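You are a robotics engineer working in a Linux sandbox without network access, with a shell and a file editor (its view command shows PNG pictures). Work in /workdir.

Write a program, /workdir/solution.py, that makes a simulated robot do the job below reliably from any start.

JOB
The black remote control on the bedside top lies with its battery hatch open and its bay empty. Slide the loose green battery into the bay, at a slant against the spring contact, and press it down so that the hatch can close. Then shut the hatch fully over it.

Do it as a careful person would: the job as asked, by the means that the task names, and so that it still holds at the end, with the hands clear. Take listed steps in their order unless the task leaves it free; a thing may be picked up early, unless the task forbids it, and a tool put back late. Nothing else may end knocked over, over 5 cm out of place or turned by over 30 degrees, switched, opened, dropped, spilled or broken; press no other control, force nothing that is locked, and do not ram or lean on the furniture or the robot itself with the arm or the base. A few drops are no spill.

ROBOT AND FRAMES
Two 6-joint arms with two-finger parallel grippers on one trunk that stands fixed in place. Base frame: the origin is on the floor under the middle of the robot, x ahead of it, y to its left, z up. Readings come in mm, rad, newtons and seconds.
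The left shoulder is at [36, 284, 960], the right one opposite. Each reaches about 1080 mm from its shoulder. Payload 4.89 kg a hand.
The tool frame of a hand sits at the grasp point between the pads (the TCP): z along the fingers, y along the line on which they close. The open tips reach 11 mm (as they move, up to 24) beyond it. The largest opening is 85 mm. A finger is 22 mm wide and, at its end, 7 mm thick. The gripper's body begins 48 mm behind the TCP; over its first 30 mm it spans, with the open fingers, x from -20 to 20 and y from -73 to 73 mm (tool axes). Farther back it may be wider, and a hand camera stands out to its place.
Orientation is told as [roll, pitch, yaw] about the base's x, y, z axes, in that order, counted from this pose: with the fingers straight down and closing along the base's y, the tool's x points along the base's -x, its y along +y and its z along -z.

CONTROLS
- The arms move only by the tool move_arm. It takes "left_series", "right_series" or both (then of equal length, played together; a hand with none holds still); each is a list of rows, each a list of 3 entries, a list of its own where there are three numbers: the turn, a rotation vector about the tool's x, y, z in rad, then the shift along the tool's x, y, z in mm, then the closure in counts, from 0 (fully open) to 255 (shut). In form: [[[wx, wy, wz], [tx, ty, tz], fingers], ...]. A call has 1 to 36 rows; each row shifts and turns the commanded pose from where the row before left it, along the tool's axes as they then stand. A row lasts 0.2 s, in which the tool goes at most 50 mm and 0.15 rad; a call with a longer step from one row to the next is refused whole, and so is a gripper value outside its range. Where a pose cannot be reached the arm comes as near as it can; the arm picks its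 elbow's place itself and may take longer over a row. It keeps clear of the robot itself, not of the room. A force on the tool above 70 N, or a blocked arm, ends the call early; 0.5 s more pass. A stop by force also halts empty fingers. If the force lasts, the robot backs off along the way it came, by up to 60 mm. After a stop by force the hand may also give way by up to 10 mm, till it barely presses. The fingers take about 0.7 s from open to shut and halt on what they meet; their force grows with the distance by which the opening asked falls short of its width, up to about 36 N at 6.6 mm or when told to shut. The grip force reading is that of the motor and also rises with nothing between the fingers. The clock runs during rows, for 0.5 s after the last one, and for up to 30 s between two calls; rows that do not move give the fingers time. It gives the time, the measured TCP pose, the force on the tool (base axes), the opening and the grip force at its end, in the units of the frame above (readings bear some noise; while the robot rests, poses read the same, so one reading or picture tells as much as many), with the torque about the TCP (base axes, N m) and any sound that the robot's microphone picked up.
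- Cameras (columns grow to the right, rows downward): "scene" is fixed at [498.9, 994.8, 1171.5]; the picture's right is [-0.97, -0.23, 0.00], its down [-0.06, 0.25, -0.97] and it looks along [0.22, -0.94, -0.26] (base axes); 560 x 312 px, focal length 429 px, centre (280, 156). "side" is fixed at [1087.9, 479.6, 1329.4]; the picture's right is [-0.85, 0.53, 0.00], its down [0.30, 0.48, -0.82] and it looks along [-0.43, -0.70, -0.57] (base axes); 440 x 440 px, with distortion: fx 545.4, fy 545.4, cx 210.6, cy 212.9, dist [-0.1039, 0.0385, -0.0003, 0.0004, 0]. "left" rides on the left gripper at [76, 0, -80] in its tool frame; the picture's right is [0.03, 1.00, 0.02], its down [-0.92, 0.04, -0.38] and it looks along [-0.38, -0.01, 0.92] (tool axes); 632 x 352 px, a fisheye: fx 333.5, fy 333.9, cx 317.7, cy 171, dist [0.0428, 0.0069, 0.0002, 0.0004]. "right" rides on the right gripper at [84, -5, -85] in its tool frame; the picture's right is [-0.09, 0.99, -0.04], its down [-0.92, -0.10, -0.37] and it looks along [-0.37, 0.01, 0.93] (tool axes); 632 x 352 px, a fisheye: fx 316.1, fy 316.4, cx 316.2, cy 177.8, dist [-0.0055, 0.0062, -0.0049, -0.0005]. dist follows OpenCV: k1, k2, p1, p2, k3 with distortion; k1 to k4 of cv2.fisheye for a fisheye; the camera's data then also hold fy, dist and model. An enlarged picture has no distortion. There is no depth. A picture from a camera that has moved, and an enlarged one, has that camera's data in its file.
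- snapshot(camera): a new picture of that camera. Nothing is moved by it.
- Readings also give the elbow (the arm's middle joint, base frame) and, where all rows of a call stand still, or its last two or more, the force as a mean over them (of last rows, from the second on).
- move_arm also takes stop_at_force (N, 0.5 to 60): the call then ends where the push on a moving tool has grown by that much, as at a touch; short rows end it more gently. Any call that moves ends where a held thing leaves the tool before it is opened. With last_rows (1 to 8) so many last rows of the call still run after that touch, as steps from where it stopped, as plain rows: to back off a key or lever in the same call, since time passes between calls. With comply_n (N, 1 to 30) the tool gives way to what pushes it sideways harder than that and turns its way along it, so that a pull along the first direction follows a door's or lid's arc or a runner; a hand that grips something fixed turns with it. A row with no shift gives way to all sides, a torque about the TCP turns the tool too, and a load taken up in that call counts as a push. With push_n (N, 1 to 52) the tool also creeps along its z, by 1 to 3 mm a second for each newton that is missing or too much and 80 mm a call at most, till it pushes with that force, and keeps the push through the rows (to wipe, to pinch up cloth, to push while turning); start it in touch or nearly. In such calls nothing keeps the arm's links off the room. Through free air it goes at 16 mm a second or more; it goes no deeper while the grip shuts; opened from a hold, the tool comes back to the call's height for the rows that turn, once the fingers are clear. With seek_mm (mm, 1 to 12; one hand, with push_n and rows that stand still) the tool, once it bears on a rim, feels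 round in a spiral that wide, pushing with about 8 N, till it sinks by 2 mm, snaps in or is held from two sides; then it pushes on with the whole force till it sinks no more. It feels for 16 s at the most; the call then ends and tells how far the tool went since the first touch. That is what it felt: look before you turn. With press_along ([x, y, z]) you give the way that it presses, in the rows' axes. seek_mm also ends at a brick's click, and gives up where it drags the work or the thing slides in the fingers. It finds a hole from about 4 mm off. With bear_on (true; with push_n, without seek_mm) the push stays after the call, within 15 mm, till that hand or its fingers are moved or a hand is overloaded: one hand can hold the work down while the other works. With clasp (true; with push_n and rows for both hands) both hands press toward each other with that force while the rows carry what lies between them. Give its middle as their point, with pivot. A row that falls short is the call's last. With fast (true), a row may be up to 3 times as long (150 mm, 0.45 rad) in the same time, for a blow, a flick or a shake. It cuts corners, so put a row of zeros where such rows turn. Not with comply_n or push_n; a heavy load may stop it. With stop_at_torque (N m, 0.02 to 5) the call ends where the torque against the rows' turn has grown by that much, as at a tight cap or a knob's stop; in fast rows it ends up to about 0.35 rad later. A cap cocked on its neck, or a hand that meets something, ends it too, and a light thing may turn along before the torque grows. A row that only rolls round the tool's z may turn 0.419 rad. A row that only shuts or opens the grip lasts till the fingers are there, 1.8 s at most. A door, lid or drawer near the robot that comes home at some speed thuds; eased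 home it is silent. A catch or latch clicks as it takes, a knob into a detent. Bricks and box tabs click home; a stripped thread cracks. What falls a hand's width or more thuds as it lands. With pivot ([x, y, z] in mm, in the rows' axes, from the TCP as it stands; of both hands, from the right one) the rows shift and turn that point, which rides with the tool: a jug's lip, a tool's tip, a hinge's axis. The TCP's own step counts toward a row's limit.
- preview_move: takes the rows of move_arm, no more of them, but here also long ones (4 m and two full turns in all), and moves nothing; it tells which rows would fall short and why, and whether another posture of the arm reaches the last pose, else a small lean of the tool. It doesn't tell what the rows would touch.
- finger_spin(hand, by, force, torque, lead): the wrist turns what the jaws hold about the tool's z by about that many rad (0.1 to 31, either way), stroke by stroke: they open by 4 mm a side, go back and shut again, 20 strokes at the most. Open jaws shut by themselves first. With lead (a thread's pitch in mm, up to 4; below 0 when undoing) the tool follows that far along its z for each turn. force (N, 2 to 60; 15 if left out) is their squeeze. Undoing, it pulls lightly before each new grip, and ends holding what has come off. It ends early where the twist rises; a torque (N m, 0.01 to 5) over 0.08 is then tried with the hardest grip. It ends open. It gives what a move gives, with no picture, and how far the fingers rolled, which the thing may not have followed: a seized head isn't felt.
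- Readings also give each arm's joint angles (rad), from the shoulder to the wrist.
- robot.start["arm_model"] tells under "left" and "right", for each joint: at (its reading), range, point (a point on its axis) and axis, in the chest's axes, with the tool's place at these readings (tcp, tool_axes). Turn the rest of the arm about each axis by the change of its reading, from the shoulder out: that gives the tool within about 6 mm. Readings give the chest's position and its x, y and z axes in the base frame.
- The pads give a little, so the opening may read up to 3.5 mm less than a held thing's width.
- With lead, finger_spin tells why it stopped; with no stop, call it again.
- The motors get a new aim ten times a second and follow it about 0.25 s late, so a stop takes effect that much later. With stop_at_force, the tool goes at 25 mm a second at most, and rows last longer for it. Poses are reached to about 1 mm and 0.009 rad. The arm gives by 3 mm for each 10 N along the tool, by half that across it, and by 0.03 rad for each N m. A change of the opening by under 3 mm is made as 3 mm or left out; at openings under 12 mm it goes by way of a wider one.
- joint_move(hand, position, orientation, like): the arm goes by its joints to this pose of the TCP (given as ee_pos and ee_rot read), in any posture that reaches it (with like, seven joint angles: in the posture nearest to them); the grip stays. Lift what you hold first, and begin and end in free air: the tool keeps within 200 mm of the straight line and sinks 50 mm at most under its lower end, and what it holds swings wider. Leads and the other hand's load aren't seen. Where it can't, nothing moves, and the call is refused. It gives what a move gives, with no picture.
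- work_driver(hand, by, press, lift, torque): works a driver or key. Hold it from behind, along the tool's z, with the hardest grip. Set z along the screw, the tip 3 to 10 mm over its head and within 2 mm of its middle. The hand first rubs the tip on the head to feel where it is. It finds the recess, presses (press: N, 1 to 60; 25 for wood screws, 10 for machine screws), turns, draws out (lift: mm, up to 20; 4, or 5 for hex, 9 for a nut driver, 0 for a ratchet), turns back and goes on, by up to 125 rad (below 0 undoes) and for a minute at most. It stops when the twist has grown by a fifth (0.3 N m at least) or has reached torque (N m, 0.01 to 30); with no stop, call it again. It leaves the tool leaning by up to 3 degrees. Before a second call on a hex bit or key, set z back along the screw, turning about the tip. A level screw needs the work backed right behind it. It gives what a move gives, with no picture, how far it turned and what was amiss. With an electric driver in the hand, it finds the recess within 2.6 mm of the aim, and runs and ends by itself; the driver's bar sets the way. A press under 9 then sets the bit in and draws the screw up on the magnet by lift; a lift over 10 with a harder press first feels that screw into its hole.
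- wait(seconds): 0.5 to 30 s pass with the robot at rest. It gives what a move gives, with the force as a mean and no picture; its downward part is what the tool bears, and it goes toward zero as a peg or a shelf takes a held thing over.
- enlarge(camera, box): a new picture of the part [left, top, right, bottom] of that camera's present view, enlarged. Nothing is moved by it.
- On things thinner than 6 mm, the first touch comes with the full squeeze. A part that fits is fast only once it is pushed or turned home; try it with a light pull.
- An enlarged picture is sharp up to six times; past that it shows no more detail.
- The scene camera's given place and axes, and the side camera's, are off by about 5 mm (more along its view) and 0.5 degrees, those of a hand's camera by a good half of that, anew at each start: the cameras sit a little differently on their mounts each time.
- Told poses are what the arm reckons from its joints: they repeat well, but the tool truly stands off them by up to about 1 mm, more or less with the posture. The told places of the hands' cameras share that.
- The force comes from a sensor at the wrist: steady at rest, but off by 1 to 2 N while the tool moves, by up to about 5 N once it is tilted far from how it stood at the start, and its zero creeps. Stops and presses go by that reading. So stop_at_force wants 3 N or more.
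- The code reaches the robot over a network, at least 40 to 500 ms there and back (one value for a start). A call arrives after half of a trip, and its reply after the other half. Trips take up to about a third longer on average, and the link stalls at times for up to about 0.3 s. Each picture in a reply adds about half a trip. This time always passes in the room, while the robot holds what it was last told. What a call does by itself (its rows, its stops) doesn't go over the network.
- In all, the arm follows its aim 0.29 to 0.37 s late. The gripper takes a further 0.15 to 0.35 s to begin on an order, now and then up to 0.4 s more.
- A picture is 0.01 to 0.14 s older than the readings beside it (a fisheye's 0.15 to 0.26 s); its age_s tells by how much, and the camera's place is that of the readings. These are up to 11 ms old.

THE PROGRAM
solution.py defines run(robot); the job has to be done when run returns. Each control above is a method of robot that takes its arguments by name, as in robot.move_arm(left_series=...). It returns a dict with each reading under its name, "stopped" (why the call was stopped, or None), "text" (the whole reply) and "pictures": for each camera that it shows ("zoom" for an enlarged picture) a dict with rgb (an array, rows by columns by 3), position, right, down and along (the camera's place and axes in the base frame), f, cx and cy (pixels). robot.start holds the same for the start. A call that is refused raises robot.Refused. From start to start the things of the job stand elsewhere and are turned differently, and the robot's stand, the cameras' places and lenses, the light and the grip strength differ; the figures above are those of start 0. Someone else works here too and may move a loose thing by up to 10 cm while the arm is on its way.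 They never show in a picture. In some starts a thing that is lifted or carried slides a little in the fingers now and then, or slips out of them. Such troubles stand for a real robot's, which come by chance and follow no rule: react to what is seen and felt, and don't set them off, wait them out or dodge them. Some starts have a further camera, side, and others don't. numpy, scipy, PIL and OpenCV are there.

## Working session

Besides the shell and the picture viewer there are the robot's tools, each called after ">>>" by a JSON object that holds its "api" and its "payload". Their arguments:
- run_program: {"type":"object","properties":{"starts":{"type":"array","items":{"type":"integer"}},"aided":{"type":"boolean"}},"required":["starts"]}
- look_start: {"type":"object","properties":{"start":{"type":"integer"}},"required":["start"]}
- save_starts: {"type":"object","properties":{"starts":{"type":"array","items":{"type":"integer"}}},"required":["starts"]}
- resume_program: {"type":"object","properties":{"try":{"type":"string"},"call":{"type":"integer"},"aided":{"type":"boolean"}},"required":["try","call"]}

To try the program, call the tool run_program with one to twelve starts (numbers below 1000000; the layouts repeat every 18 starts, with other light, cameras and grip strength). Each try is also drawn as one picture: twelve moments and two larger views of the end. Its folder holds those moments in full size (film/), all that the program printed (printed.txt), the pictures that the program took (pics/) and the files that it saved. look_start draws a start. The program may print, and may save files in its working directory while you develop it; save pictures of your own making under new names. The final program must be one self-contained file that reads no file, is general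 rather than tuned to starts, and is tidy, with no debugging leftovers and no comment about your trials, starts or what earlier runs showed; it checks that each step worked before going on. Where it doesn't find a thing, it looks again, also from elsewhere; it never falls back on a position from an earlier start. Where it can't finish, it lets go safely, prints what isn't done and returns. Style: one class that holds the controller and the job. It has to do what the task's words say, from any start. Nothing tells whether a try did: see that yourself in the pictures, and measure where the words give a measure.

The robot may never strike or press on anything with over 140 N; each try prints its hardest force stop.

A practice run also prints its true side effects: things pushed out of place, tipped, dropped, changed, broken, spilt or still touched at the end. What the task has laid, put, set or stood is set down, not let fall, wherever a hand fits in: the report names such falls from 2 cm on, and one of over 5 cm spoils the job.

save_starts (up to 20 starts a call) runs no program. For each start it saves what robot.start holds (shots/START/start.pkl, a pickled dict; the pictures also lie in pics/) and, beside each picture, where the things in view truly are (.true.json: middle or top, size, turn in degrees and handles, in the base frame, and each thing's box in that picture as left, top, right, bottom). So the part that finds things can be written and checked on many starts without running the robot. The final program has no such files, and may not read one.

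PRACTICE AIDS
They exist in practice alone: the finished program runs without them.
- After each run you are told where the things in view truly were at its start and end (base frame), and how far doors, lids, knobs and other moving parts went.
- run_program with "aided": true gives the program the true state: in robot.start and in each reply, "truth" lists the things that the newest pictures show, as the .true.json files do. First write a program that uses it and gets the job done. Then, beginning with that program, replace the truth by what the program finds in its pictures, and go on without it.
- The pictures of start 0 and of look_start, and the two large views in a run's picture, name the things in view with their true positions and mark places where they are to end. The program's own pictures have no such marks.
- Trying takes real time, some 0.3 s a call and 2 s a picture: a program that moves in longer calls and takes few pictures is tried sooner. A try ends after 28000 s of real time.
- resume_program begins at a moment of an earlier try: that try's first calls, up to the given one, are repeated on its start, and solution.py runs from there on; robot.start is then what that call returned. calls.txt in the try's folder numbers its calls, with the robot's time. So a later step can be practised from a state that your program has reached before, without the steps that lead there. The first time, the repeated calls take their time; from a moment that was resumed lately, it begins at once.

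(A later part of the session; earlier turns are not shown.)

View /workdir/pics/m.png

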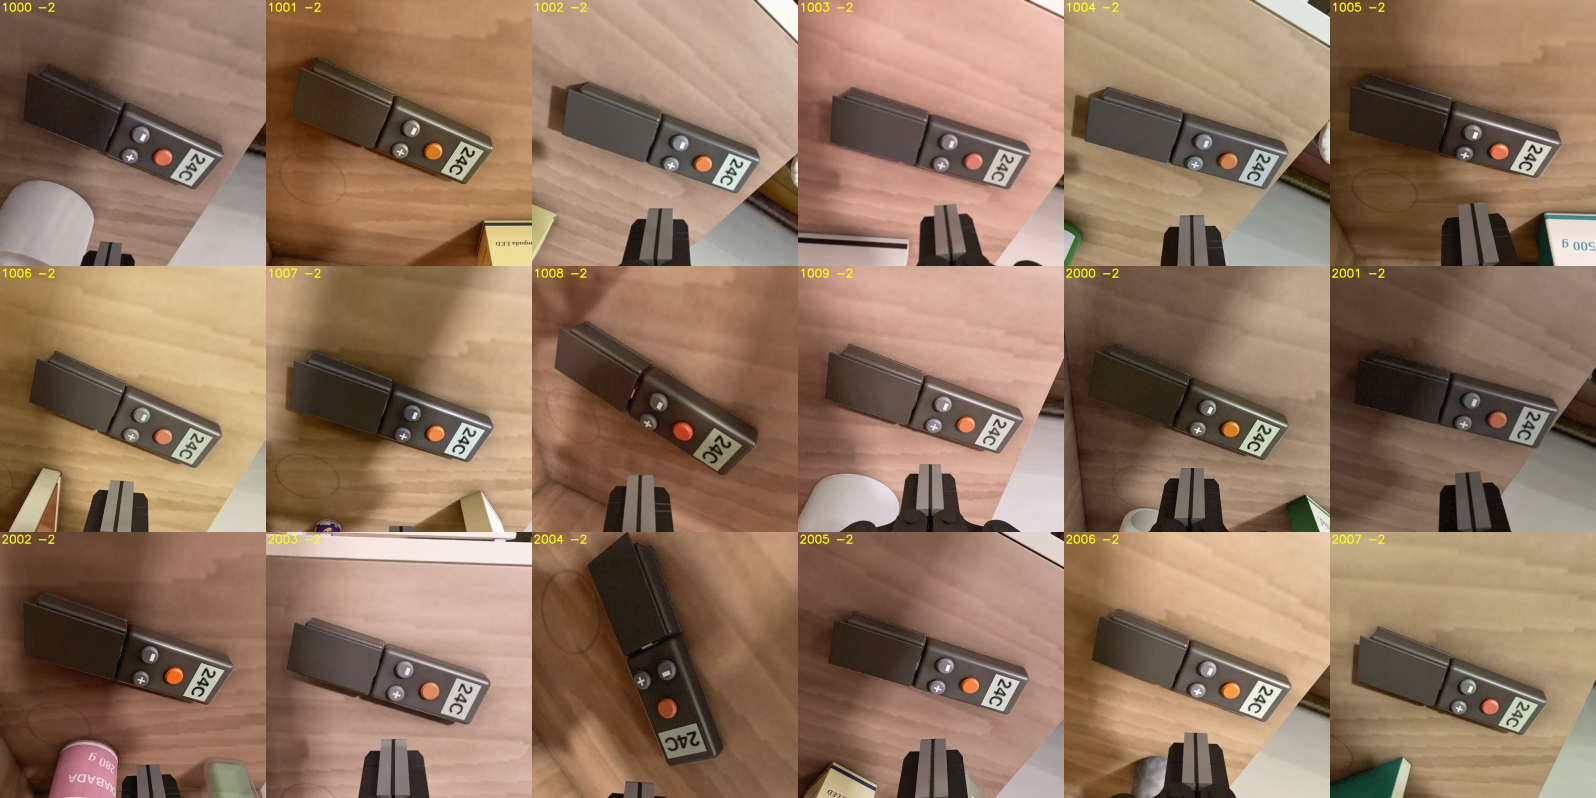

